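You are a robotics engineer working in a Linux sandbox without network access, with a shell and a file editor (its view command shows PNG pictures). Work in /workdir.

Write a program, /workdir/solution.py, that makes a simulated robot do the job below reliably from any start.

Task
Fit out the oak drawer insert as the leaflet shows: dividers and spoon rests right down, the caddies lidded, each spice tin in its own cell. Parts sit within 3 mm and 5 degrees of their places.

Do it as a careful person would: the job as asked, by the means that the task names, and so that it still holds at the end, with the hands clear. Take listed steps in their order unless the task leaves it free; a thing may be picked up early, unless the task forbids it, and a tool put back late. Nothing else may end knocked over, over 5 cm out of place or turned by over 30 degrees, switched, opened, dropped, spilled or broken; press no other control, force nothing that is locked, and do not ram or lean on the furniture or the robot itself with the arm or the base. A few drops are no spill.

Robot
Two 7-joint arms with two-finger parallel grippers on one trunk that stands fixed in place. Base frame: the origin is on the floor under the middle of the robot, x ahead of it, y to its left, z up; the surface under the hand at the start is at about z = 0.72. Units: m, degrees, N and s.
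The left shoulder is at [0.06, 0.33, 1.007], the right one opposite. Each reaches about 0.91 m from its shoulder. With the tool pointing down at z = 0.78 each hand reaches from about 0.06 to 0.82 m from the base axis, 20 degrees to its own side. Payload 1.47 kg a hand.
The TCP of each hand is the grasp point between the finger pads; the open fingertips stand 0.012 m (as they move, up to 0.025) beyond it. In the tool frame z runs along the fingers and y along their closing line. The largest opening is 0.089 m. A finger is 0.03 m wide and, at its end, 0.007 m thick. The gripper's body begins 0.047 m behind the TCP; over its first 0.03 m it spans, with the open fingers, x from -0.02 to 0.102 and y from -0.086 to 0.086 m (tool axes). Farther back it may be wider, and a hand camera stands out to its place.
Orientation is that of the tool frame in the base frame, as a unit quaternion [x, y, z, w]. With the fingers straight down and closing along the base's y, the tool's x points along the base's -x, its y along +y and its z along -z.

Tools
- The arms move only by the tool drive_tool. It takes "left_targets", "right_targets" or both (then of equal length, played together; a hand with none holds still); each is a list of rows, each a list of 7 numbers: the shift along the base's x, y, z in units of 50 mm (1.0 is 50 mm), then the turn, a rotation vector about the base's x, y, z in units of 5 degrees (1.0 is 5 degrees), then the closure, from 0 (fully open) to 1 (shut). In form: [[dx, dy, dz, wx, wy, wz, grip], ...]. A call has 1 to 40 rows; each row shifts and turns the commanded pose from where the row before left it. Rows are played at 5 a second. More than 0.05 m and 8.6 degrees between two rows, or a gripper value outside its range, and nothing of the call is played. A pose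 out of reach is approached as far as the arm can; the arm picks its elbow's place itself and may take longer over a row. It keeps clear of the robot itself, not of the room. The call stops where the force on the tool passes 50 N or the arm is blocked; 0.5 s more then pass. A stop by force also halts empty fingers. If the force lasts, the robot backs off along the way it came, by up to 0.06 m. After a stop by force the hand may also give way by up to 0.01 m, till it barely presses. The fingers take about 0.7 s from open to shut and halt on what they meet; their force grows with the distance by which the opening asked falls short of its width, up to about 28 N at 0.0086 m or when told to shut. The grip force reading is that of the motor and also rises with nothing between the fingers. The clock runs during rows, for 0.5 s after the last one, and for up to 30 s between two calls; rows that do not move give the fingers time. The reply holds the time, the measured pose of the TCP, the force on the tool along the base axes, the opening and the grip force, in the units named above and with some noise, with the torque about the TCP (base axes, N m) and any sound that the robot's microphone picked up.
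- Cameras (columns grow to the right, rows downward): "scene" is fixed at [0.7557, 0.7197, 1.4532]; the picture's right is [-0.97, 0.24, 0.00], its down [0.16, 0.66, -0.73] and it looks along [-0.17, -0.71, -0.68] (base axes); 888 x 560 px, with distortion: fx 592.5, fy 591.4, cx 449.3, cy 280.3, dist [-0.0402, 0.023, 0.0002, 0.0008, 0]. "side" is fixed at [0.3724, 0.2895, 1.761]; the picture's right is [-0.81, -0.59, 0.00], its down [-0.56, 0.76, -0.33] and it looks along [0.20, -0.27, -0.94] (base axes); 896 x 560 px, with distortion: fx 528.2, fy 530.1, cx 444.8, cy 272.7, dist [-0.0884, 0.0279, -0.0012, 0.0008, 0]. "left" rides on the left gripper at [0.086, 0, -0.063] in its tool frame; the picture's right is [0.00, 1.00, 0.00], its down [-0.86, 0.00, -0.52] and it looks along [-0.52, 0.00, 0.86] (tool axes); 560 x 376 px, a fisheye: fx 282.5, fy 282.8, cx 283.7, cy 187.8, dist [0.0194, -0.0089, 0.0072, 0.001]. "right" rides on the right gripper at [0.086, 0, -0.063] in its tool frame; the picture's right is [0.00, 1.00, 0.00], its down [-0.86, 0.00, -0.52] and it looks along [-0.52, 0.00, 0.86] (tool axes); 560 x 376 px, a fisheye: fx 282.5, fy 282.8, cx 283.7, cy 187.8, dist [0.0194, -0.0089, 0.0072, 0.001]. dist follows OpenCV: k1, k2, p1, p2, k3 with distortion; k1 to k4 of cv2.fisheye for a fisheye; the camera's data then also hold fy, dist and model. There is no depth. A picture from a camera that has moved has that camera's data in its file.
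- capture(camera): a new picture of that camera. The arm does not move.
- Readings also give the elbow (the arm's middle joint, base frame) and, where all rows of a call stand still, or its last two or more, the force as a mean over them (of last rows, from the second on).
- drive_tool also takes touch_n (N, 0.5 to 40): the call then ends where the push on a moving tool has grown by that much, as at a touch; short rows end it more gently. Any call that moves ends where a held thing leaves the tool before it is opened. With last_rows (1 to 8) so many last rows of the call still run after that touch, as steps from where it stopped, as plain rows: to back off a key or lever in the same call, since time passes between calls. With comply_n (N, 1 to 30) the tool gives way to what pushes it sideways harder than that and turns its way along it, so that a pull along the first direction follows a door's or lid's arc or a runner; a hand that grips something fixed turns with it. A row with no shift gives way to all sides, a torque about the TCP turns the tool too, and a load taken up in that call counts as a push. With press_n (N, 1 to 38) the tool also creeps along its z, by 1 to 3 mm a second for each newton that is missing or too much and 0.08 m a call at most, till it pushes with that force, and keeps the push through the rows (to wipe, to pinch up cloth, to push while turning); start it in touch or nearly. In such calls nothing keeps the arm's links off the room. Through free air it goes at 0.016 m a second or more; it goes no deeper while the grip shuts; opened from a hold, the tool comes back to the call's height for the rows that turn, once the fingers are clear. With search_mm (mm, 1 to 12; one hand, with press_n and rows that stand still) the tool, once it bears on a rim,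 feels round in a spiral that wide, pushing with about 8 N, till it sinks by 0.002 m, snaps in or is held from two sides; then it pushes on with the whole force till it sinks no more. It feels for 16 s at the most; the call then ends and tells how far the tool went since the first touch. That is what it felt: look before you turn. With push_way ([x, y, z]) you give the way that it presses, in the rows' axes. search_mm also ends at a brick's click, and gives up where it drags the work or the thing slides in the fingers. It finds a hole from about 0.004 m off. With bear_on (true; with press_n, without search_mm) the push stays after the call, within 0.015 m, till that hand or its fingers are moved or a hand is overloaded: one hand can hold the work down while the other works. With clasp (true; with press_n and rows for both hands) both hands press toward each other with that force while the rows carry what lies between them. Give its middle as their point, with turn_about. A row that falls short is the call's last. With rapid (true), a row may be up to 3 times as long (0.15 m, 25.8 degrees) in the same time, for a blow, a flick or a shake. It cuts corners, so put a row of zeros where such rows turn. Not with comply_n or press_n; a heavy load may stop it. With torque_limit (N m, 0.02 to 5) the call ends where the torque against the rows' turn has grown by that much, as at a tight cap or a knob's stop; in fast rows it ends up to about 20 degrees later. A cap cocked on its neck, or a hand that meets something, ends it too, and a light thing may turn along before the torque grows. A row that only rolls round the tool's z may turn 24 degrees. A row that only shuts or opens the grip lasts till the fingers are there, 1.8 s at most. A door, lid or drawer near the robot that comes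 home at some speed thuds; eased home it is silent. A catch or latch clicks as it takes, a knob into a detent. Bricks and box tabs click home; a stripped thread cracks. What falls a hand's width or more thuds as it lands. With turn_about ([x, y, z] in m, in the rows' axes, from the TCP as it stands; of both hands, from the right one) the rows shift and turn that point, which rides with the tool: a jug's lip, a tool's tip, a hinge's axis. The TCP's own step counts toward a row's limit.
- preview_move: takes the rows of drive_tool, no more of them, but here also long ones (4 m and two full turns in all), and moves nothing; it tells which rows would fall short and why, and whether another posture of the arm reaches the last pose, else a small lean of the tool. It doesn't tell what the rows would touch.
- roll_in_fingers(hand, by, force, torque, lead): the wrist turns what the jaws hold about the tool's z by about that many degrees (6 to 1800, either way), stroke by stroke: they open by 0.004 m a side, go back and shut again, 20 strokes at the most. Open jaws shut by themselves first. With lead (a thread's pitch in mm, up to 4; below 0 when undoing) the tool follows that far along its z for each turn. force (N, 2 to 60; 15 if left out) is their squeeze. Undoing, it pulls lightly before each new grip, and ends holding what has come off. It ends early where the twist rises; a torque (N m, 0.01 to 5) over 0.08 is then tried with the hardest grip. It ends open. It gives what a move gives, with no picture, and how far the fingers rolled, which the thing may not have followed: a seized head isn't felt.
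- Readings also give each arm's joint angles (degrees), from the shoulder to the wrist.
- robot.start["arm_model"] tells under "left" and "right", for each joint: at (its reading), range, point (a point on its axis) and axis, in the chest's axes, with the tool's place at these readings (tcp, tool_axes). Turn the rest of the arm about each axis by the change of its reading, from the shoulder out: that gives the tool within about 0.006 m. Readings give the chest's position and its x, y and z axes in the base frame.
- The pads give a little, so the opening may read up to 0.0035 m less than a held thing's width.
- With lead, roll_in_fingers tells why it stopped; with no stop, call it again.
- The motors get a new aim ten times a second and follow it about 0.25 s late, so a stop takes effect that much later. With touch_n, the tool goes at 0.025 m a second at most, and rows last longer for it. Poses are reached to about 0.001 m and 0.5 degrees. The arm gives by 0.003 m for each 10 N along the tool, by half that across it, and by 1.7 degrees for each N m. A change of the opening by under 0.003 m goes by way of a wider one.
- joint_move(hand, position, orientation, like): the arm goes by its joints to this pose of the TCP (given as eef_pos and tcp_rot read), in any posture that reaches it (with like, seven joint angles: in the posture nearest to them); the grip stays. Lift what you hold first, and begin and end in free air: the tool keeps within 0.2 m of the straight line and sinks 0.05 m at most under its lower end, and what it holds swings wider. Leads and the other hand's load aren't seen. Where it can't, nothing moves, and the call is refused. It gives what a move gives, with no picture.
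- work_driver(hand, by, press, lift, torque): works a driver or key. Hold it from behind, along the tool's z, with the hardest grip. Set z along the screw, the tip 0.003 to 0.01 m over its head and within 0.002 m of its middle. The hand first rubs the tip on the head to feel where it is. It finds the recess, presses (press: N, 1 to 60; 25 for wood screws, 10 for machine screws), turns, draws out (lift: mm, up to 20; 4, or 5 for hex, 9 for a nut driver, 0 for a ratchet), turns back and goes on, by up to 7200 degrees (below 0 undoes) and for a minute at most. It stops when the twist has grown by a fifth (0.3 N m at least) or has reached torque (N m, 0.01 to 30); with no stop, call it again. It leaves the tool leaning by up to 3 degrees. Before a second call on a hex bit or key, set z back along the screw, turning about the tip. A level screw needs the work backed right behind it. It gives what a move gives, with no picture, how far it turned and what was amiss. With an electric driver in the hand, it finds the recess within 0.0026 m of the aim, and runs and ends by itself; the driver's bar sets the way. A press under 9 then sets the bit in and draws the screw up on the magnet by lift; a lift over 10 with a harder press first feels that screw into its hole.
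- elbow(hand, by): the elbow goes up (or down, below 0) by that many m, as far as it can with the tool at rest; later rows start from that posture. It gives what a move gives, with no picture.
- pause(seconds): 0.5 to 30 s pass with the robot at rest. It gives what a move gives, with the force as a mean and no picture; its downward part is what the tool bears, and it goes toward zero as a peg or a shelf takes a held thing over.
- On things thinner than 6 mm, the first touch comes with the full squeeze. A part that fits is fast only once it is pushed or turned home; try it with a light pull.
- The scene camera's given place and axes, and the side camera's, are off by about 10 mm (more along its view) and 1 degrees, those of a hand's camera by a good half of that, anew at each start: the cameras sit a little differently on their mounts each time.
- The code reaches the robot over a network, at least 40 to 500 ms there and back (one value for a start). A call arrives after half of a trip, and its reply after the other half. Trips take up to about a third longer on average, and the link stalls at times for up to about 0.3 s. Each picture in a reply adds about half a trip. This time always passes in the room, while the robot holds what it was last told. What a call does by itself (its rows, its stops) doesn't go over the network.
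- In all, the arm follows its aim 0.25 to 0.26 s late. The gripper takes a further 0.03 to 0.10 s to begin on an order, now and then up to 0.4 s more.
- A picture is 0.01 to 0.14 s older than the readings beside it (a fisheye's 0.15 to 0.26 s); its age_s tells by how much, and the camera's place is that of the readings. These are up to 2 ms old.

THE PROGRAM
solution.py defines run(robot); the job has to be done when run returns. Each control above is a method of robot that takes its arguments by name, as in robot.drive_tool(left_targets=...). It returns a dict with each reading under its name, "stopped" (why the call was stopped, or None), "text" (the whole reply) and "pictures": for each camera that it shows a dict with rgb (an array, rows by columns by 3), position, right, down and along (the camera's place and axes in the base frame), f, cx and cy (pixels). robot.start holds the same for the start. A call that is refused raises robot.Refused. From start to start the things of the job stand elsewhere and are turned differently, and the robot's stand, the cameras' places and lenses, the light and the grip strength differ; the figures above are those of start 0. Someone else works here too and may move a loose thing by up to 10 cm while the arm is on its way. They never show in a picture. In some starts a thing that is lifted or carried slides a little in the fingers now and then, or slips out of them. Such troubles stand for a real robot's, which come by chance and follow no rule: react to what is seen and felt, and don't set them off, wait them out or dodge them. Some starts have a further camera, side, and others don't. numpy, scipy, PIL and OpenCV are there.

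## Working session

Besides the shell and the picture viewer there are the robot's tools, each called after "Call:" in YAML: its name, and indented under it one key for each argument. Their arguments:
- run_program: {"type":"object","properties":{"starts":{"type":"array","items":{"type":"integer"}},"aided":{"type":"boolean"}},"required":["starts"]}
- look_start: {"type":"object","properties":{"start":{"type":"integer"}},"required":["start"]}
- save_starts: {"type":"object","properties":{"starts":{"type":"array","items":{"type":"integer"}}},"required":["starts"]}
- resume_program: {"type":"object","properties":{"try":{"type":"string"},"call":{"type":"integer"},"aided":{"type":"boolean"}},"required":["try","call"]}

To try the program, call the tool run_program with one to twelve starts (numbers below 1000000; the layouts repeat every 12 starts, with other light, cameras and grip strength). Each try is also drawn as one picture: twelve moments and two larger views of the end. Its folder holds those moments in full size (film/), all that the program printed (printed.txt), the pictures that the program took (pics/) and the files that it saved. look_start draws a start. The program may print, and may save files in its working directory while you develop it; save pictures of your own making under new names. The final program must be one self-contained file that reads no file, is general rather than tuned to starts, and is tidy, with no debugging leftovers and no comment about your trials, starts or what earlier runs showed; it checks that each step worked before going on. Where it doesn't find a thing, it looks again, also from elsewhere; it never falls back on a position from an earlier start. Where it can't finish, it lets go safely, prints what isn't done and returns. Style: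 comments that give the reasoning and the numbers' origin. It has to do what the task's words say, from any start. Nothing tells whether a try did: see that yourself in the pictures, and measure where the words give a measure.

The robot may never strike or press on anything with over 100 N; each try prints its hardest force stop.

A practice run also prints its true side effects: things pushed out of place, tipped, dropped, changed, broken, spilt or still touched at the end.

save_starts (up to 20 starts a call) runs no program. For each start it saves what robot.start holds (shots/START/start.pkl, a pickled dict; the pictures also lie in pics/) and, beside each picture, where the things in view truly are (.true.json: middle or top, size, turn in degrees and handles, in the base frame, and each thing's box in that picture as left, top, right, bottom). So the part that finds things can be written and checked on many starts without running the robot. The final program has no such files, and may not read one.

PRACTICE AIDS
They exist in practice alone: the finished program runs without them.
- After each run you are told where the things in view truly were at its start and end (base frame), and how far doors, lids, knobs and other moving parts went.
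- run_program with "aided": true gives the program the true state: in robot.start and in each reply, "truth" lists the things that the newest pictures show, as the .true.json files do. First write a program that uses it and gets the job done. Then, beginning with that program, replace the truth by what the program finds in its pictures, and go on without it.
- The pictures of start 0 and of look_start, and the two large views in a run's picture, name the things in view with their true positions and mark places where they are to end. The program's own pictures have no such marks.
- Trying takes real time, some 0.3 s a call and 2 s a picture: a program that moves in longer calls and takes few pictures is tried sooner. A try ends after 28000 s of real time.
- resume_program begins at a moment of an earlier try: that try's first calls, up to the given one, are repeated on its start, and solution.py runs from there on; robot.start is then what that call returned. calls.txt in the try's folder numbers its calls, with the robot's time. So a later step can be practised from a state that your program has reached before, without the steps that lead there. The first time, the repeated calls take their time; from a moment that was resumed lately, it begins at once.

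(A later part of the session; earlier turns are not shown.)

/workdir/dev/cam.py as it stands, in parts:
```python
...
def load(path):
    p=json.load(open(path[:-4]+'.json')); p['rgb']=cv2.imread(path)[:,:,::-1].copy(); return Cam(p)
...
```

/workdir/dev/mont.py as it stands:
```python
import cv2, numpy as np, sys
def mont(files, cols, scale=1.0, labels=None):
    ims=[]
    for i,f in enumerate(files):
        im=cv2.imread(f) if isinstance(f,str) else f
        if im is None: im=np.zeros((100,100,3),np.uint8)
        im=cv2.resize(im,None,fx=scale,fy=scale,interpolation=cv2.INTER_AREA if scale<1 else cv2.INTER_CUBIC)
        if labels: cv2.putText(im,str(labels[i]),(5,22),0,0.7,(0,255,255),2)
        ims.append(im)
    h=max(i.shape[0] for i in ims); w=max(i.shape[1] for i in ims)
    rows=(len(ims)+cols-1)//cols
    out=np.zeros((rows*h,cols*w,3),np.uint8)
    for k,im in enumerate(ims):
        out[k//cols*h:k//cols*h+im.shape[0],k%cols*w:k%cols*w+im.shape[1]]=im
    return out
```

Call:
run_program:
  starts: [0,1,2,3,4,5,6,7,8,9,10,11]
  aided: true

```text
start 0: the program ran to its end; ended at 84 s after 44 calls; force stops 0; side effects: none; picture: runs/007_start0/film.png
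truly, at the start (base frame, m): oak drawer insert middle [0.571, -0.001, 0.748], turned -104.0 degrees; long divider middle [0.75, -0.01, 0.747], turned -90.0 degrees; cross divider middle [0.615, 0.29, 0.747], turned 0.0 degrees; long divider middle [0.792, -0.01, 0.747], turned -90.0 degrees; cross divider middle [0.615, 0.246, 0.747], turned 0.0 degrees; spoon rest middle [0.5, 0.394, 0.745], turned 17.0 degrees; spoon rest middle [0.578, 0.396, 0.745], turned -3.0 degrees; spoon rest middle [0.81, 0.336, 0.745], turned 7.0 degrees; pepper tin middle [0.427, -0.318, 0.751], turned -61.0 degrees; paprika tin middle [0.607, -0.272, 0.751], turned -94.0 degrees; thyme tin middle [0.54, -0.347, 0.751], turned -89.0 degrees; curry tin middle [0.52, -0.273, 0.751], turned -92.0 degrees; walnut caddy middle [0.694, -0.278, 0.749], turned -85.0 degrees; caddy lid middle [0.773, -0.291, 0.733], turned -92.0 degrees; walnut caddy middle [0.633, -0.378, 0.749], turned -102.0 degrees; caddy lid middle [0.738, -0.397, 0.733], turned -102.0 degrees
truly, at the end (base frame, m): oak drawer insert middle [0.571, -0.001, 0.748], turned -104.0 degrees; long divider middle [0.75, -0.01, 0.747], turned -90.0 degrees; cross divider middle [0.615, 0.29, 0.747], turned 0.0 degrees; long divider middle [0.792, -0.01, 0.747], turned -90.0 degrees; cross divider middle [0.615, 0.246, 0.747], turned 0.0 degrees; spoon rest middle [0.5, 0.394, 0.745], turned 17.0 degrees; spoon rest middle [0.578, 0.396, 0.745], turned -3.0 degrees; spoon rest middle [0.81, 0.336, 0.745], turned 7.0 degrees; pepper tin middle [0.427, -0.318, 0.751], turned -61.0 degrees; paprika tin middle [0.607, -0.272, 0.751], turned -94.0 degrees; thyme tin middle [0.54, -0.347, 0.751], turned -89.0 degrees; curry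 tin middle [0.52, -0.273, 0.751], turned -92.0 degrees; walnut caddy middle [0.694, -0.278, 0.749], turned -85.0 degrees; caddy lid middle [0.773, -0.291, 0.733], turned -92.0 degrees; walnut caddy middle [0.633, -0.378, 0.749], turned -102.0 degrees; caddy lid middle [0.738, -0.397, 0.733], turned -102.0 degrees
left [3.9, -25.7, 1.0, 139.5, 0.6, 66.1, 4.6] None 4.0
right [4.4, -25.7, 0.4, 139.5, 0.3, 66.1, 4.5] None 8.0
left [142.0, 32.9, -143.7, 138.7, 20.1, 69.8, -13.6] 40.8
right [142.2, 33.0, -143.3, 138.8, 20.2, 69.8, -12.9] 78.7

start 1: the program ran to its end; ended at 68 s after 44 calls; force stops 0; side effects: none; picture: runs/007_start1/film.png
truly, at the start (base frame, m): oak drawer insert middle [0.565, 0.016, 0.748], turned -97.0 degrees; long divider middle [0.75, -0.01, 0.747], turned -90.0 degrees; cross divider middle [0.615, 0.29, 0.747], turned 0.0 degrees; long divider middle [0.792, -0.01, 0.747], turned -90.0 degrees; cross divider middle [0.615, 0.246, 0.747], turned 0.0 degrees; spoon rest middle [0.54, 0.407, 0.745], turned 39.0 degrees; spoon rest middle [0.501, 0.335, 0.745], turned -16.0 degrees; spoon rest middle [0.677, 0.386, 0.745], turned 36.0 degrees; pepper tin middle [0.432, -0.271, 0.751], turned -56.0 degrees; paprika tin middle [0.609, -0.254, 0.751], turned -102.0 degrees; thyme tin middle [0.469, -0.382, 0.751], turned -92.0 degrees; curry tin middle [0.518, -0.293, 0.751], turned -95.0 degrees; walnut caddy middle [0.688, -0.25, 0.749], turned -88.0 degrees; caddy lid middle [0.794, -0.286, 0.733], turned -93.0 degrees; walnut caddy middle [0.697, -0.35, 0.749], turned -101.0 degrees; caddy lid middle [0.728, -0.439, 0.733], turned -101.0 degrees
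truly, at the end (base frame, m): oak drawer insert middle [0.565, 0.016, 0.748], turned -97.0 degrees; long divider middle [0.75, -0.01, 0.747], turned -90.0 degrees; cross divider middle [0.615, 0.29, 0.747], turned 0.0 degrees; long divider middle [0.792, -0.01, 0.747], turned -90.0 degrees; cross divider middle [0.615, 0.246, 0.747], turned 0.0 degrees; spoon rest middle [0.54, 0.407, 0.745], turned 39.0 degrees; spoon rest middle [0.501, 0.335, 0.745], turned -16.0 degrees; spoon rest middle [0.677, 0.386, 0.745], turned 36.0 degrees; pepper tin middle [0.432, -0.271, 0.751], turned -56.0 degrees; paprika tin middle [0.609, -0.254, 0.751], turned -102.0 degrees; thyme tin middle [0.469, -0.382, 0.751], turned -92.0 degrees; curry tin middle [0.518, -0.293, 0.751], turned -95.0 degrees; walnut caddy middle [0.688, -0.25, 0.749], turned -88.0 degrees; caddy lid middle [0.794, -0.286, 0.733], turned -93.0 degrees; walnut caddy middle [0.697, -0.35, 0.749], turned -101.0 degrees; caddy lid middle [0.728, -0.439, 0.733], turned -101.0 degrees
left [4.2, -25.4, 0.7, 139.2, 0.4, 66.5, 4.9] None 3.8
right [3.9, -25.5, 1.0, 139.4, 0.4, 66.2, 4.7] None 7.5
left [140.8, 33.4, -142.5, 138.9, 20.8, 69.9, -14.2] 33.8
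right [142.0, 33.0, -143.2, 138.6, 20.4, 70.2, -13.1] 64.3

start 2: the program ran to its end; ended at 75 s after 44 calls; force stops 0; side effects: none; picture: runs/007_start2/film.png
truly, at the start (base frame, m): oak drawer insert middle [0.551, 0.01, 0.748], turned -100.0 degrees; long divider middle [0.75, -0.01, 0.747], turned -90.0 degrees; cross divider middle [0.615, 0.29, 0.747], turned 0.0 degrees; long divider middle [0.792, -0.01, 0.747], turned -90.0 degrees; cross divider middle [0.615, 0.246, 0.747], turned 0.0 degrees; spoon rest middle [0.457, 0.275, 0.745], turned -10.0 degrees; spoon rest middle [0.527, 0.333, 0.745], turned 19.0 degrees; spoon rest middle [0.609, 0.372, 0.745], turned -23.0 degrees; pepper tin middle [0.418, -0.333, 0.751], turned -53.0 degrees; paprika tin middle [0.613, -0.262, 0.751], turned -96.0 degrees; thyme tin middle [0.579, -0.389, 0.751], turned -116.0 degrees; curry tin middle [0.534, -0.269, 0.751], turned -97.0 degrees; walnut caddy middle [0.689, -0.278, 0.749], turned -91.0 degrees; caddy lid middle [0.781, -0.264, 0.733], turned -95.0 degrees; walnut caddy middle [0.674, -0.359, 0.749], turned -106.0 degrees; caddy lid middle [0.686, -0.457, 0.733], turned -122.0 degrees
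truly, at the end (base frame, m): oak drawer insert middle [0.551, 0.01, 0.748], turned -100.0 degrees; long divider middle [0.75, -0.01, 0.747], turned -90.0 degrees; cross divider middle [0.615, 0.29, 0.747], turned 0.0 degrees; long divider middle [0.792, -0.01, 0.747], turned -90.0 degrees; cross divider middle [0.615, 0.246, 0.747], turned 0.0 degrees; spoon rest middle [0.457, 0.275, 0.745], turned -10.0 degrees; spoon rest middle [0.527, 0.333, 0.745], turned 19.0 degrees; spoon rest middle [0.609, 0.372, 0.745], turned -23.0 degrees; pepper tin middle [0.418, -0.333, 0.751], turned -53.0 degrees; paprika tin middle [0.613, -0.262, 0.751], turned -96.0 degrees; thyme tin middle [0.579, -0.389, 0.751], turned -116.0 degrees; curry tin middle [0.534, -0.269, 0.751], turned -97.0 degrees; walnut caddy middle [0.689, -0.278, 0.749], turned -91.0 degrees; caddy lid middle [0.781, -0.264, 0.733], turned -95.0 degrees; walnut caddy middle [0.674, -0.359, 0.749], turned -106.0 degrees; caddy lid middle [0.686, -0.457, 0.733], turned -122.0 degrees
left [3.9, -25.8, 0.8, 139.6, 0.6, 66.1, 4.4] None 3.9
right [4.6, -25.6, 0.5, 139.4, 0.0, 66.1, 5.2] None 7.6
left [142.4, 33.4, -143.7, 139.0, 20.2, 69.9, -13.2] 36.9
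right [142.0, 33.1, -143.3, 138.8, 20.2, 69.8, -13.1] 70.3

start 3: the program ran to its end; ended at 78 s after 44 calls; force stops 0; side effects: none; picture: runs/007_start3/film.png
truly, at the start (base frame, m): oak drawer insert middle [0.577, -0.003, 0.748], turned -85.0 degrees; long divider middle [0.75, -0.01, 0.747], turned -90.0 degrees; cross divider middle [0.615, 0.29, 0.747], turned 0.0 degrees; long divider middle [0.792, -0.01, 0.747], turned -90.0 degrees; cross divider middle [0.615, 0.246, 0.747], turned 0.0 degrees; spoon rest middle [0.506, 0.365, 0.745], turned -27.0 degrees; spoon rest middle [0.605, 0.367, 0.745], turned -24.0 degrees; spoon rest middle [0.768, 0.377, 0.745], turned -11.0 degrees; pepper tin middle [0.429, -0.313, 0.751], turned -128.0 degrees; paprika tin middle [0.608, -0.29, 0.751], turned -107.0 degrees; thyme tin middle [0.547, -0.387, 0.751], turned -54.0 degrees; curry tin middle [0.523, -0.275, 0.751], turned -90.0 degrees; walnut caddy middle [0.693, -0.291, 0.749], turned -91.0 degrees; caddy lid middle [0.776, -0.257, 0.733], turned -103.0 degrees; walnut caddy middle [0.648, -0.377, 0.749], turned -74.0 degrees; caddy lid middle [0.743, -0.401, 0.733], turned -74.0 degrees
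truly, at the end (base frame, m): oak drawer insert middle [0.577, -0.003, 0.748], turned -85.0 degrees; long divider middle [0.75, -0.01, 0.747], turned -90.0 degrees; cross divider middle [0.615, 0.29, 0.747], turned 0.0 degrees; long divider middle [0.792, -0.01, 0.747], turned -90.0 degrees; cross divider middle [0.615, 0.246, 0.747], turned 0.0 degrees; spoon rest middle [0.506, 0.365, 0.745], turned -27.0 degrees; spoon rest middle [0.605, 0.367, 0.745], turned -24.0 degrees; spoon rest middle [0.768, 0.377, 0.745], turned -11.0 degrees; pepper tin middle [0.429, -0.313, 0.751], turned -128.0 degrees; paprika tin middle [0.608, -0.29, 0.751], turned -107.0 degrees; thyme tin middle [0.547, -0.387, 0.751], turned -54.0 degrees; curry tin middle [0.523, -0.275, 0.751], turned -90.0 degrees; walnut caddy middle [0.693, -0.291, 0.749], turned -91.0 degrees; caddy lid middle [0.776, -0.257, 0.733], turned -103.0 degrees; walnut caddy middle [0.648, -0.377, 0.749], turned -74.0 degrees; caddy lid middle [0.743, -0.401, 0.733], turned -74.0 degrees
left [3.4, -25.9, 1.4, 139.6, 0.6, 66.0, 4.7] None 4.2
right [5.0, -25.7, 0.0, 139.6, 0.0, 66.1, 5.1] None 8.3
left [140.9, 33.0, -142.7, 138.4, 20.3, 70.2, -13.5] 38.6
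right [142.5, 32.5, -143.5, 138.7, 19.7, 69.4, -12.7] 73.5

start 4: the program ran to its end; ended at 76 s after 44 calls; force stops 0; side effects: none; picture: runs/007_start4/film.png
truly, at the start (base frame, m): oak drawer insert middle [0.555, -0.005, 0.748], turned -104.0 degrees; long divider middle [0.75, -0.01, 0.747], turned -90.0 degrees; cross divider middle [0.615, 0.29, 0.747], turned 0.0 degrees; long divider middle [0.792, -0.01, 0.747], turned -90.0 degrees; cross divider middle [0.615, 0.246, 0.747], turned 0.0 degrees; spoon rest middle [0.5, 0.367, 0.745], turned -26.0 degrees; spoon rest middle [0.598, 0.361, 0.745], turned 18.0 degrees; spoon rest middle [0.72, 0.334, 0.745], turned -29.0 degrees; pepper tin middle [0.403, -0.326, 0.751], turned -91.0 degrees; paprika tin middle [0.594, -0.292, 0.751], turned -94.0 degrees; thyme tin middle [0.508, -0.387, 0.751], turned -83.0 degrees; curry tin middle [0.51, -0.294, 0.751], turned -83.0 degrees; walnut caddy middle [0.674, -0.293, 0.749], turned -93.0 degrees; caddy lid middle [0.773, -0.258, 0.733], turned -94.0 degrees; walnut caddy middle [0.63, -0.4, 0.749], turned -86.0 degrees; caddy lid middle [0.777, -0.36, 0.733], turned -121.0 degrees
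truly, at the end (base frame, m): oak drawer insert middle [0.555, -0.005, 0.748], turned -104.0 degrees; long divider middle [0.75, -0.01, 0.747], turned -90.0 degrees; cross divider middle [0.615, 0.29, 0.747], turned 0.0 degrees; long divider middle [0.792, -0.01, 0.747], turned -90.0 degrees; cross divider middle [0.615, 0.246, 0.747], turned 0.0 degrees; spoon rest middle [0.5, 0.367, 0.745], turned -26.0 degrees; spoon rest middle [0.598, 0.361, 0.745], turned 18.0 degrees; spoon rest middle [0.72, 0.334, 0.745], turned -29.0 degrees; pepper tin middle [0.403, -0.326, 0.751], turned -91.0 degrees; paprika tin middle [0.594, -0.292, 0.751], turned -94.0 degrees; thyme tin middle [0.508, -0.387, 0.751], turned -83.0 degrees; curry tin middle [0.51, -0.294, 0.751], turned -83.0 degrees; walnut caddy middle [0.674, -0.293, 0.749], turned -93.0 degrees; caddy lid middle [0.773, -0.258, 0.733], turned -94.0 degrees; walnut caddy middle [0.63, -0.4, 0.749], turned -86.0 degrees; caddy lid middle [0.777, -0.36, 0.733], turned -121.0 degrees
left [5.5, -25.7, -0.5, 139.5, 0.0, 66.1, 5.2] None 3.9
right [3.6, -25.7, 1.3, 139.4, 0.6, 66.2, 4.6] None 7.8
left [141.6, 32.6, -143.1, 138.4, 20.1, 70.0, -13.3] 37.5
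right [141.1, 33.1, -142.5, 138.6, 20.5, 70.1, -13.5] 71.6

start 5: the program ran to its end; ended at 71 s after 44 calls; force stops 0; side effects: none; picture: runs/007_start5/film.png
truly, at the start (base frame, m): oak drawer insert middle [0.548, 0.003, 0.748], turned -97.0 degrees; long divider middle [0.75, -0.01, 0.747], turned -90.0 degrees; cross divider middle [0.615, 0.29, 0.747], turned 0.0 degrees; long divider middle [0.792, -0.01, 0.747], turned -90.0 degrees; cross divider middle [0.615, 0.246, 0.747], turned 0.0 degrees; spoon rest middle [0.506, 0.391, 0.745], turned -11.0 degrees; spoon rest middle [0.634, 0.396, 0.745], turned -12.0 degrees; spoon rest middle [0.771, 0.315, 0.745], turned 21.0 degrees; pepper tin middle [0.387, -0.356, 0.751], turned -83.0 degrees; paprika tin middle [0.603, -0.264, 0.751], turned -81.0 degrees; thyme tin middle [0.542, -0.399, 0.751], turned -61.0 degrees; curry tin middle [0.476, -0.269, 0.751], turned -93.0 degrees; walnut caddy middle [0.692, -0.283, 0.749], turned -109.0 degrees; caddy lid middle [0.776, -0.269, 0.733], turned -85.0 degrees; walnut caddy middle [0.668, -0.412, 0.749], turned -61.0 degrees; caddy lid middle [0.761, -0.393, 0.733], turned -81.0 degrees
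truly, at the end (base frame, m): oak drawer insert middle [0.548, 0.003, 0.748], turned -97.0 degrees; long divider middle [0.75, -0.01, 0.747], turned -90.0 degrees; cross divider middle [0.615, 0.29, 0.747], turned 0.0 degrees; long divider middle [0.792, -0.01, 0.747], turned -90.0 degrees; cross divider middle [0.615, 0.246, 0.747], turned 0.0 degrees; spoon rest middle [0.506, 0.391, 0.745], turned -11.0 degrees; spoon rest middle [0.634, 0.396, 0.745], turned -12.0 degrees; spoon rest middle [0.771, 0.315, 0.745], turned 21.0 degrees; pepper tin middle [0.387, -0.356, 0.751], turned -83.0 degrees; paprika tin middle [0.603, -0.264, 0.751], turned -81.0 degrees; thyme tin middle [0.542, -0.399, 0.751], turned -61.0 degrees; curry tin middle [0.476, -0.269, 0.751], turned -93.0 degrees; walnut caddy middle [0.692, -0.283, 0.749], turned -109.0 degrees; caddy lid middle [0.776, -0.269, 0.733], turned -85.0 degrees; walnut caddy middle [0.668, -0.412, 0.749], turned -61.0 degrees; caddy lid middle [0.761, -0.393, 0.733], turned -81.0 degrees
left [5.8, -25.6, -0.8, 139.4, -0.3, 66.2, 5.3] None 3.6
right [4.0, -25.7, 0.9, 139.6, 0.4, 66.0, 4.7] None 7.5
ERR left [400. 300. 980.] 5.1 None
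left [142.7, 33.6, -143.8, 138.8, 20.3, 70.4, -13.1] 34.6
right [141.3, 32.6, -142.3, 138.6, 20.6, 69.3, -13.2] 66.4

start 6: the program ran to its end; ended at 67 s after 44 calls; force stops 0; side effects: none; picture: runs/007_start6/film.png
truly, at the start (base frame, m): oak drawer insert middle [0.591, 0.012, 0.748], turned -83.0 degrees; long divider middle [0.75, -0.01, 0.747], turned -90.0 degrees; cross divider middle [0.615, 0.29, 0.747], turned 0.0 degrees; long divider middle [0.792, -0.01, 0.747], turned -90.0 degrees; cross divider middle [0.615, 0.246, 0.747], turned 0.0 degrees; spoon rest middle [0.483, 0.336, 0.745], turned -31.0 degrees; spoon rest middle [0.56, 0.33, 0.745], turned 3.0 degrees; spoon rest middle [0.693, 0.416, 0.745], turned 14.0 degrees; pepper tin middle [0.432, -0.251, 0.751], turned -83.0 degrees; paprika tin middle [0.596, -0.277, 0.751], turned -90.0 degrees; thyme tin middle [0.593, -0.376, 0.751], turned -123.0 degrees; curry tin middle [0.521, -0.279, 0.751], turned -85.0 degrees; walnut caddy middle [0.696, -0.263, 0.749], turned -93.0 degrees; caddy lid middle [0.79, -0.261, 0.733], turned -82.0 degrees; walnut caddy middle [0.688, -0.357, 0.749], turned -92.0 degrees; caddy lid middle [0.777, -0.39, 0.733], turned -92.0 degrees
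truly, at the end (base frame, m): oak drawer insert middle [0.591, 0.012, 0.748], turned -83.0 degrees; long divider middle [0.75, -0.01, 0.747], turned -90.0 degrees; cross divider middle [0.615, 0.29, 0.747], turned 0.0 degrees; long divider middle [0.792, -0.01, 0.747], turned -90.0 degrees; cross divider middle [0.615, 0.246, 0.747], turned 0.0 degrees; spoon rest middle [0.483, 0.336, 0.745], turned -31.0 degrees; spoon rest middle [0.56, 0.33, 0.745], turned 3.0 degrees; spoon rest middle [0.693, 0.416, 0.745], turned 14.0 degrees; pepper tin middle [0.432, -0.251, 0.751], turned -83.0 degrees; paprika tin middle [0.596, -0.277, 0.751], turned -90.0 degrees; thyme tin middle [0.593, -0.376, 0.751], turned -123.0 degrees; curry tin middle [0.521, -0.279, 0.751], turned -85.0 degrees; walnut caddy middle [0.696, -0.263, 0.749], turned -93.0 degrees; caddy lid middle [0.79, -0.261, 0.733], turned -82.0 degrees; walnut caddy middle [0.688, -0.357, 0.749], turned -92.0 degrees; caddy lid middle [0.777, -0.39, 0.733], turned -92.0 degrees
left [4.8, -25.6, 0.2, 139.4, 0.2, 66.3, 5.0] None 3.6
right [4.4, -25.7, 0.5, 139.4, 0.3, 66.3, 4.7] None 7.4
left [141.3, 33.6, -143.0, 139.0, 20.7, 70.2, -13.7] 33.2
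right [141.1, 33.6, -143.1, 138.8, 20.7, 70.6, -13.9] 63.1

start 7: the program ran to its end; ended at 89 s after 44 calls; force stops 0; side effects: none; picture: runs/007_start7/film.png
truly, at the start (base frame, m): oak drawer insert middle [0.581, 0.005, 0.748], turned -98.0 degrees; long divider middle [0.75, -0.01, 0.747], turned -90.0 degrees; cross divider middle [0.615, 0.29, 0.747], turned 0.0 degrees; long divider middle [0.792, -0.01, 0.747], turned -90.0 degrees; cross divider middle [0.615, 0.246, 0.747], turned 0.0 degrees; spoon rest middle [0.434, 0.364, 0.745], turned -28.0 degrees; spoon rest middle [0.558, 0.356, 0.745], turned 37.0 degrees; spoon rest middle [0.806, 0.361, 0.745], turned 1.0 degrees; pepper tin middle [0.426, -0.352, 0.751], turned -67.0 degrees; paprika tin middle [0.619, -0.284, 0.751], turned -89.0 degrees; thyme tin middle [0.509, -0.395, 0.751], turned -98.0 degrees; curry tin middle [0.478, -0.26, 0.751], turned -100.0 degrees; walnut caddy middle [0.696, -0.282, 0.749], turned -95.0 degrees; caddy lid middle [0.777, -0.256, 0.733], turned -96.0 degrees; walnut caddy middle [0.674, -0.416, 0.749], turned -92.0 degrees; caddy lid middle [0.758, -0.412, 0.733], turned -82.0 degrees
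truly, at the end (base frame, m): oak drawer insert middle [0.581, 0.005, 0.748], turned -98.0 degrees; long divider middle [0.75, -0.01, 0.747], turned -90.0 degrees; cross divider middle [0.615, 0.29, 0.747], turned 0.0 degrees; long divider middle [0.792, -0.01, 0.747], turned -90.0 degrees; cross divider middle [0.615, 0.246, 0.747], turned 0.0 degrees; spoon rest middle [0.434, 0.364, 0.745], turned -28.0 degrees; spoon rest middle [0.558, 0.356, 0.745], turned 37.0 degrees; spoon rest middle [0.806, 0.361, 0.745], turned 1.0 degrees; pepper tin middle [0.426, -0.352, 0.751], turned -67.0 degrees; paprika tin middle [0.619, -0.284, 0.751], turned -89.0 degrees; thyme tin middle [0.509, -0.395, 0.751], turned -98.0 degrees; curry tin middle [0.478, -0.26, 0.751], turned -100.0 degrees; walnut caddy middle [0.696, -0.282, 0.749], turned -95.0 degrees; caddy lid middle [0.777, -0.256, 0.733], turned -96.0 degrees; walnut caddy middle [0.674, -0.416, 0.749], turned -92.0 degrees; caddy lid middle [0.758, -0.412, 0.733], turned -82.0 degrees
left [4.0, -25.4, 1.0, 139.1, 0.4, 66.4, 4.8] None 4.0
right [4.5, -25.7, 0.4, 139.4, 0.2, 66.2, 4.8] None 7.9
left [141.6, 32.4, -143.2, 138.1, 20.3, 70.0, -13.6] 43.1
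right [142.3, 32.5, -143.6, 138.6, 20.4, 69.8, -13.1] 83.4

start 8: the program ran to its end; ended at 81 s after 44 calls; force stops 0; side effects: none; picture: runs/007_start8/film.png
truly, at the start (base frame, m): oak drawer insert middle [0.6, -0.01, 0.748], turned -95.0 degrees; long divider middle [0.75, -0.01, 0.747], turned -90.0 degrees; cross divider middle [0.615, 0.29, 0.747], turned 0.0 degrees; long divider middle [0.792, -0.01, 0.747], turned -90.0 degrees; cross divider middle [0.615, 0.246, 0.747], turned 0.0 degrees; spoon rest middle [0.546, 0.353, 0.745], turned 28.0 degrees; spoon rest middle [0.628, 0.368, 0.745], turned -1.0 degrees; spoon rest middle [0.625, 0.426, 0.745], turned -32.0 degrees; pepper tin middle [0.424, -0.337, 0.751], turned -71.0 degrees; paprika tin middle [0.606, -0.265, 0.751], turned -84.0 degrees; thyme tin middle [0.516, -0.371, 0.751], turned -64.0 degrees; curry tin middle [0.513, -0.285, 0.751], turned -87.0 degrees; walnut caddy middle [0.685, -0.265, 0.749], turned -87.0 degrees; caddy lid middle [0.783, -0.275, 0.733], turned -83.0 degrees; walnut caddy middle [0.61, -0.405, 0.749], turned -62.0 degrees; caddy lid middle [0.762, -0.414, 0.733], turned -91.0 degrees
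truly, at the end (base frame, m): oak drawer insert middle [0.6, -0.01, 0.748], turned -95.0 degrees; long divider middle [0.75, -0.01, 0.747], turned -90.0 degrees; cross divider middle [0.615, 0.29, 0.747], turned 0.0 degrees; long divider middle [0.792, -0.01, 0.747], turned -90.0 degrees; cross divider middle [0.615, 0.246, 0.747], turned 0.0 degrees; spoon rest middle [0.546, 0.353, 0.745], turned 28.0 degrees; spoon rest middle [0.628, 0.368, 0.745], turned -1.0 degrees; spoon rest middle [0.625, 0.426, 0.745], turned -32.0 degrees; pepper tin middle [0.424, -0.337, 0.751], turned -71.0 degrees; paprika tin middle [0.606, -0.265, 0.751], turned -84.0 degrees; thyme tin middle [0.516, -0.371, 0.751], turned -64.0 degrees; curry tin middle [0.513, -0.285, 0.751], turned -87.0 degrees; walnut caddy middle [0.685, -0.265, 0.749], turned -87.0 degrees; caddy lid middle [0.783, -0.275, 0.733], turned -83.0 degrees; walnut caddy middle [0.61, -0.405, 0.749], turned -62.0 degrees; caddy lid middle [0.762, -0.414, 0.733], turned -91.0 degrees
left [5.0, -25.9, 0.1, 139.6, 0.1, 66.1, 4.9] None 3.9
right [4.5, -25.7, 0.4, 139.4, 0.2, 66.1, 4.8] None 8.2
left [141.9, 32.9, -143.3, 138.7, 19.9, 69.6, -13.0] 39.8
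ERR right [ 680. -100.  900.] 5.1 None
right [142.2, 32.8, -143.6, 138.6, 20.3, 70.1, -13.4] 75.9

start 9: the program ran to its end; ended at 69 s after 44 calls; force stops 0; side effects: none; picture: runs/007_start9/film.png
truly, at the start (base frame, m): oak drawer insert middle [0.549, -0.022, 0.748], turned -94.0 degrees; long divider middle [0.75, -0.01, 0.747], turned -90.0 degrees; cross divider middle [0.615, 0.29, 0.747], turned 0.0 degrees; long divider middle [0.792, -0.01, 0.747], turned -90.0 degrees; cross divider middle [0.615, 0.246, 0.747], turned 0.0 degrees; spoon rest middle [0.424, 0.354, 0.745], turned 37.0 degrees; spoon rest middle [0.573, 0.392, 0.745], turned 9.0 degrees; spoon rest middle [0.726, 0.394, 0.745], turned -18.0 degrees; pepper tin middle [0.508, -0.41, 0.751], turned -79.0 degrees; paprika tin middle [0.596, -0.281, 0.751], turned -99.0 degrees; thyme tin middle [0.606, -0.406, 0.751], turned -89.0 degrees; curry tin middle [0.425, -0.282, 0.751], turned -111.0 degrees; walnut caddy middle [0.705, -0.288, 0.749], turned -82.0 degrees; caddy lid middle [0.791, -0.286, 0.733], turned -95.0 degrees; walnut caddy middle [0.687, -0.397, 0.749], turned -79.0 degrees; caddy lid middle [0.781, -0.37, 0.733], turned -87.0 degrees
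truly, at the end (base frame, m): oak drawer insert middle [0.549, -0.022, 0.748], turned -94.0 degrees; long divider middle [0.75, -0.01, 0.747], turned -90.0 degrees; cross divider middle [0.615, 0.29, 0.747], turned 0.0 degrees; long divider middle [0.792, -0.01, 0.747], turned -90.0 degrees; cross divider middle [0.615, 0.246, 0.747], turned 0.0 degrees; spoon rest middle [0.424, 0.354, 0.745], turned 37.0 degrees; spoon rest middle [0.573, 0.392, 0.745], turned 9.0 degrees; spoon rest middle [0.726, 0.394, 0.745], turned -18.0 degrees; pepper tin middle [0.508, -0.41, 0.751], turned -79.0 degrees; paprika tin middle [0.596, -0.281, 0.751], turned -99.0 degrees; thyme tin middle [0.606, -0.406, 0.751], turned -89.0 degrees; curry tin middle [0.425, -0.282, 0.751], turned -111.0 degrees; walnut caddy middle [0.705, -0.288, 0.749], turned -82.0 degrees; caddy lid middle [0.791, -0.286, 0.733], turned -95.0 degrees; walnut caddy middle [0.687, -0.397, 0.749], turned -79.0 degrees; caddy lid middle [0.781, -0.37, 0.733], turned -87.0 degrees
left [5.7, -25.7, -0.7, 139.4, -0.1, 66.3, 5.1] None 3.6
right [4.6, -25.4, 0.5, 139.2, 0.1, 66.3, 5.2] None 7.2
left [142.2, 33.2, -143.9, 139.0, 20.4, 69.8, -13.5] 33.6
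right [141.7, 32.9, -143.4, 138.9, 20.3, 69.7, -13.6] 64.4

start 10: the program ran to its end; ended at 78 s after 44 calls; force stops 0; side effects: none; picture: runs/007_start10/film.png
truly, at the start (base frame, m): oak drawer insert middle [0.546, -0.017, 0.748], turned -94.0 degrees; long divider middle [0.75, -0.01, 0.747], turned -90.0 degrees; cross divider middle [0.615, 0.29, 0.747], turned 0.0 degrees; long divider middle [0.792, -0.01, 0.747], turned -90.0 degrees; cross divider middle [0.615, 0.246, 0.747], turned 0.0 degrees; spoon rest middle [0.451, 0.379, 0.745], turned -38.0 degrees; spoon rest middle [0.575, 0.404, 0.745], turned -2.0 degrees; spoon rest middle [0.791, 0.232, 0.745], turned 36.0 degrees; pepper tin middle [0.492, -0.374, 0.751], turned -93.0 degrees; paprika tin middle [0.616, -0.284, 0.751], turned -88.0 degrees; thyme tin middle [0.602, -0.379, 0.751], turned -120.0 degrees; curry tin middle [0.446, -0.271, 0.751], turned -88.0 degrees; walnut caddy middle [0.702, -0.292, 0.749], turned -94.0 degrees; caddy lid middle [0.781, -0.287, 0.733], turned -88.0 degrees; walnut caddy middle [0.695, -0.373, 0.749], turned -90.0 degrees; caddy lid middle [0.781, -0.393, 0.733], turned -105.0 degrees
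truly, at the end (base frame, m): oak drawer insert middle [0.546, -0.017, 0.748], turned -94.0 degrees; long divider middle [0.75, -0.01, 0.747], turned -90.0 degrees; cross divider middle [0.615, 0.29, 0.747], turned 0.0 degrees; long divider middle [0.792, -0.01, 0.747], turned -90.0 degrees; cross divider middle [0.615, 0.246, 0.747], turned 0.0 degrees; spoon rest middle [0.451, 0.379, 0.745], turned -38.0 degrees; spoon rest middle [0.575, 0.404, 0.745], turned -2.0 degrees; spoon rest middle [0.791, 0.232, 0.745], turned 36.0 degrees; pepper tin middle [0.492, -0.374, 0.751], turned -93.0 degrees; paprika tin middle [0.616, -0.284, 0.751], turned -88.0 degrees; thyme tin middle [0.602, -0.379, 0.751], turned -120.0 degrees; curry tin middle [0.446, -0.271, 0.751], turned -88.0 degrees; walnut caddy middle [0.702, -0.292, 0.749], turned -94.0 degrees; caddy lid middle [0.781, -0.287, 0.733], turned -88.0 degrees; walnut caddy middle [0.695, -0.373, 0.749], turned -90.0 degrees; caddy lid middle [0.781, -0.393, 0.733], turned -105.0 degrees
left [4.6, -25.8, 0.4, 139.6, 0.3, 66.0, 4.9] None 3.9
right [4.1, -25.6, 0.7, 139.4, 0.6, 66.2, 4.4] None 7.4
left [141.9, 32.8, -143.5, 138.8, 20.1, 69.8, -13.2] 38.3
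right [142.0, 33.2, -143.8, 138.7, 20.4, 70.4, -13.4] 73.7

start 11: the program ran to its end; ended at 72 s after 44 calls; force stops 0; side effects: none; picture: runs/007_start11/film.png
truly, at the start (base frame, m): oak drawer insert middle [0.571, -0.001, 0.748], turned -81.0 degrees; long divider middle [0.75, -0.01, 0.747], turned -90.0 degrees; cross divider middle [0.615, 0.29, 0.747], turned 0.0 degrees; long divider middle [0.792, -0.01, 0.747], turned -90.0 degrees; cross divider middle [0.615, 0.246, 0.747], turned 0.0 degrees; spoon rest middle [0.454, 0.272, 0.745], turned 33.0 degrees; spoon rest middle [0.625, 0.372, 0.745], turned 17.0 degrees; spoon rest middle [0.757, 0.39, 0.745], turned -22.0 degrees; pepper tin middle [0.402, -0.307, 0.751], turned -93.0 degrees; paprika tin middle [0.611, -0.292, 0.751], turned -102.0 degrees; thyme tin middle [0.524, -0.373, 0.751], turned -117.0 degrees; curry tin middle [0.5, -0.28, 0.751], turned -77.0 degrees; walnut caddy middle [0.696, -0.294, 0.749], turned -90.0 degrees; caddy lid middle [0.787, -0.28, 0.733], turned -87.0 degrees; walnut caddy middle [0.635, -0.401, 0.749], turned -88.0 degrees; caddy lid middle [0.75, -0.399, 0.733], turned -91.0 degrees
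truly, at the end (base frame, m): oak drawer insert middle [0.571, -0.001, 0.748], turned -81.0 degrees; long divider middle [0.75, -0.01, 0.747], turned -90.0 degrees; cross divider middle [0.615, 0.29, 0.747], turned 0.0 degrees; long divider middle [0.792, -0.01, 0.747], turned -90.0 degrees; cross divider middle [0.615, 0.246, 0.747], turned 0.0 degrees; spoon rest middle [0.454, 0.272, 0.745], turned 33.0 degrees; spoon rest middle [0.625, 0.372, 0.745], turned 17.0 degrees; spoon rest middle [0.757, 0.39, 0.745], turned -22.0 degrees; pepper tin middle [0.402, -0.307, 0.751], turned -93.0 degrees; paprika tin middle [0.611, -0.292, 0.751], turned -102.0 degrees; thyme tin middle [0.524, -0.373, 0.751], turned -117.0 degrees; curry tin middle [0.5, -0.28, 0.751], turned -77.0 degrees; walnut caddy middle [0.696, -0.294, 0.749], turned -90.0 degrees; caddy lid middle [0.787, -0.28, 0.733], turned -87.0 degrees; walnut caddy middle [0.635, -0.401, 0.749], turned -88.0 degrees; caddy lid middle [0.75, -0.399, 0.733], turned -91.0 degrees
left [5.1, -25.6, -0.1, 139.5, 0.0, 66.1, 5.0] None 3.8
right [4.2, -25.7, 0.8, 139.5, 0.3, 66.2, 4.9] None 7.5
left [142.4, 33.0, -143.5, 138.5, 20.2, 70.2, -12.9] 35.5
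right [142.4, 33.2, -143.6, 139.0, 20.5, 69.7, -13.1] 67.5
```

```bash
cd /workdir; ls runs/007_start0 runs/007_start0/pics | head -20; python3 -c "
import pickle,numpy as np
L=pickle.load(open('runs/007_start0/survey.pkl','rb'))
for l in L: print(l['hand'],np.round(l['at'][:3,3]),l['joints'],l['elbow'])
print(L[0]['truth'][0] if isinstance(L[0]['truth'],list) else L[0]['truth'].keys())
import sys,glob; sys.path.insert(0,'dev')
from mont import *
f=sorted(glob.glob('runs/007_start6/pics/*.png'))[4:]
f=[x for x in sorted(glob.glob('runs/007_start6/pics/*.png')) if '000_' not in x]
cv2.imwrite('view/a.png',mont(f,4,0.8,[x[-13:] for x in f]))
"
```

```text
runs/007_start0:
calls.txt
film
film.png
pics
printed.txt
solution.py
survey.pkl

runs/007_start0/pics:
000_left.json
000_left.png
000_right.json
000_right.png
000_scene.json
000_scene.png
000_side.json
000_side.png
005_left.json
005_left.png
left [429. 300. 930.] [3.1, -30.1, 2.3, 158.3, -1.3, 32.0, 6.2] [-0.04, 0.3317, 1.2875]
left [563. 380. 904.] [2.5, -0.9, -8.2, 139.4, 7.7, 16.7, -12.6] [0.1072, 0.3352, 1.2994]
left [678. 330. 897.] [6.6, 17.8, -6.4, 119.2, 6.1, 13.3, -4.4] [0.1987, 0.3202, 1.2688]
left [676. 100. 900.] [26.3, 23.6, -5.8, 111.0, 3.1, 13.8, 18.9] [0.2107, 0.2625, 1.2543]
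left [541.  22. 930.] [53.4, 10.1, -17.9, 118.8, -21.4, 33.1, 52.3] [0.1323, 0.2581, 1.2856]
left [432. 118. 880.] [46.9, -1.1, -17.1, 133.7, -0.5, 47.3, 30.2] [0.1019, 0.3085, 1.3002]
left [559. 150. 880.] [30.2, 15.4, -18.0, 115.3, 32.0, 50.0, -108.0] [0.1763, 0.2815, 1.2739]
left [601.  59. 869.] [39.0, 32.3, -15.7, 90.2, 9.9, 58.9, -104.4] [0.2238, 0.2164, 1.2274]
left [560. 120. 881.] [73.0, 32.7, -59.0, 105.4, 32.0, 60.7, 91.5] [0.159, 0.1686, 1.2399]
left [600. 249. 878.] [66.5, 41.2, -64.9, 102.6, 25.2, 61.7, 94.6] [0.1871, 0.159, 1.215]
right [ 431. -300.  932.] [3.5, -29.9, 2.0, 157.8, -1.8, 32.4, 7.1] [-0.041, -0.3322, 1.2862]
right [ 560. -382.  898.] [3.2, -0.6, -9.0, 140.3, 7.8, 15.3, -12.8] [0.1114, -0.3342, 1.299]
right [ 678. -330.  902.] [7.3, 17.2, -7.1, 119.2, 7.2, 14.0, -5.6] [0.1955, -0.3184, 1.2736]
right [681. -98. 898.] [27.2, 24.8, -6.7, 109.7, 3.8, 13.9, 18.3] [0.2155, -0.2586, 1.2504]
right [539. -22. 930.] [54.8, 9.8, -19.5, 119.3, -20.5, 32.8, 52.0] [0.1314, -0.2588, 1.2853]
right [ 431. -120.  881.] [48.5, -1.5, -18.9, 133.8, -0.8, 47.6, 30.1] [0.0982, -0.3069, 1.3012]
right [ 559. -150.  882.] [31.2, 15.4, -19.2, 115.1, 32.6, 50.7, -108.6] [0.1791, -0.278, 1.2757]
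right [601. -59. 868.] [40.2, 32.4, -17.0, 90.5, 10.4, 58.7, -104.3] [0.2219, -0.213, 1.2281]
right [ 559. -122.  880.] [74.1, 33.0, -60.4, 106.1, 33.1, 60.6, 90.3] [0.1543, -0.1699, 1.2393]
right [ 600. -252.  879.] [67.3, 42.3, -66.4, 102.6, 26.4, 62.1, 93.5] [0.1839, -0.152, 1.2096]
{'name': 'oak drawer insert', 'centre': [0.571, -0.001, 0.748], 'size': [0.398, 0.219, 0.056], 'yaw': -104.0, 'tilt': 0, 'foot_top_z': [0.72, 0.776]}
```

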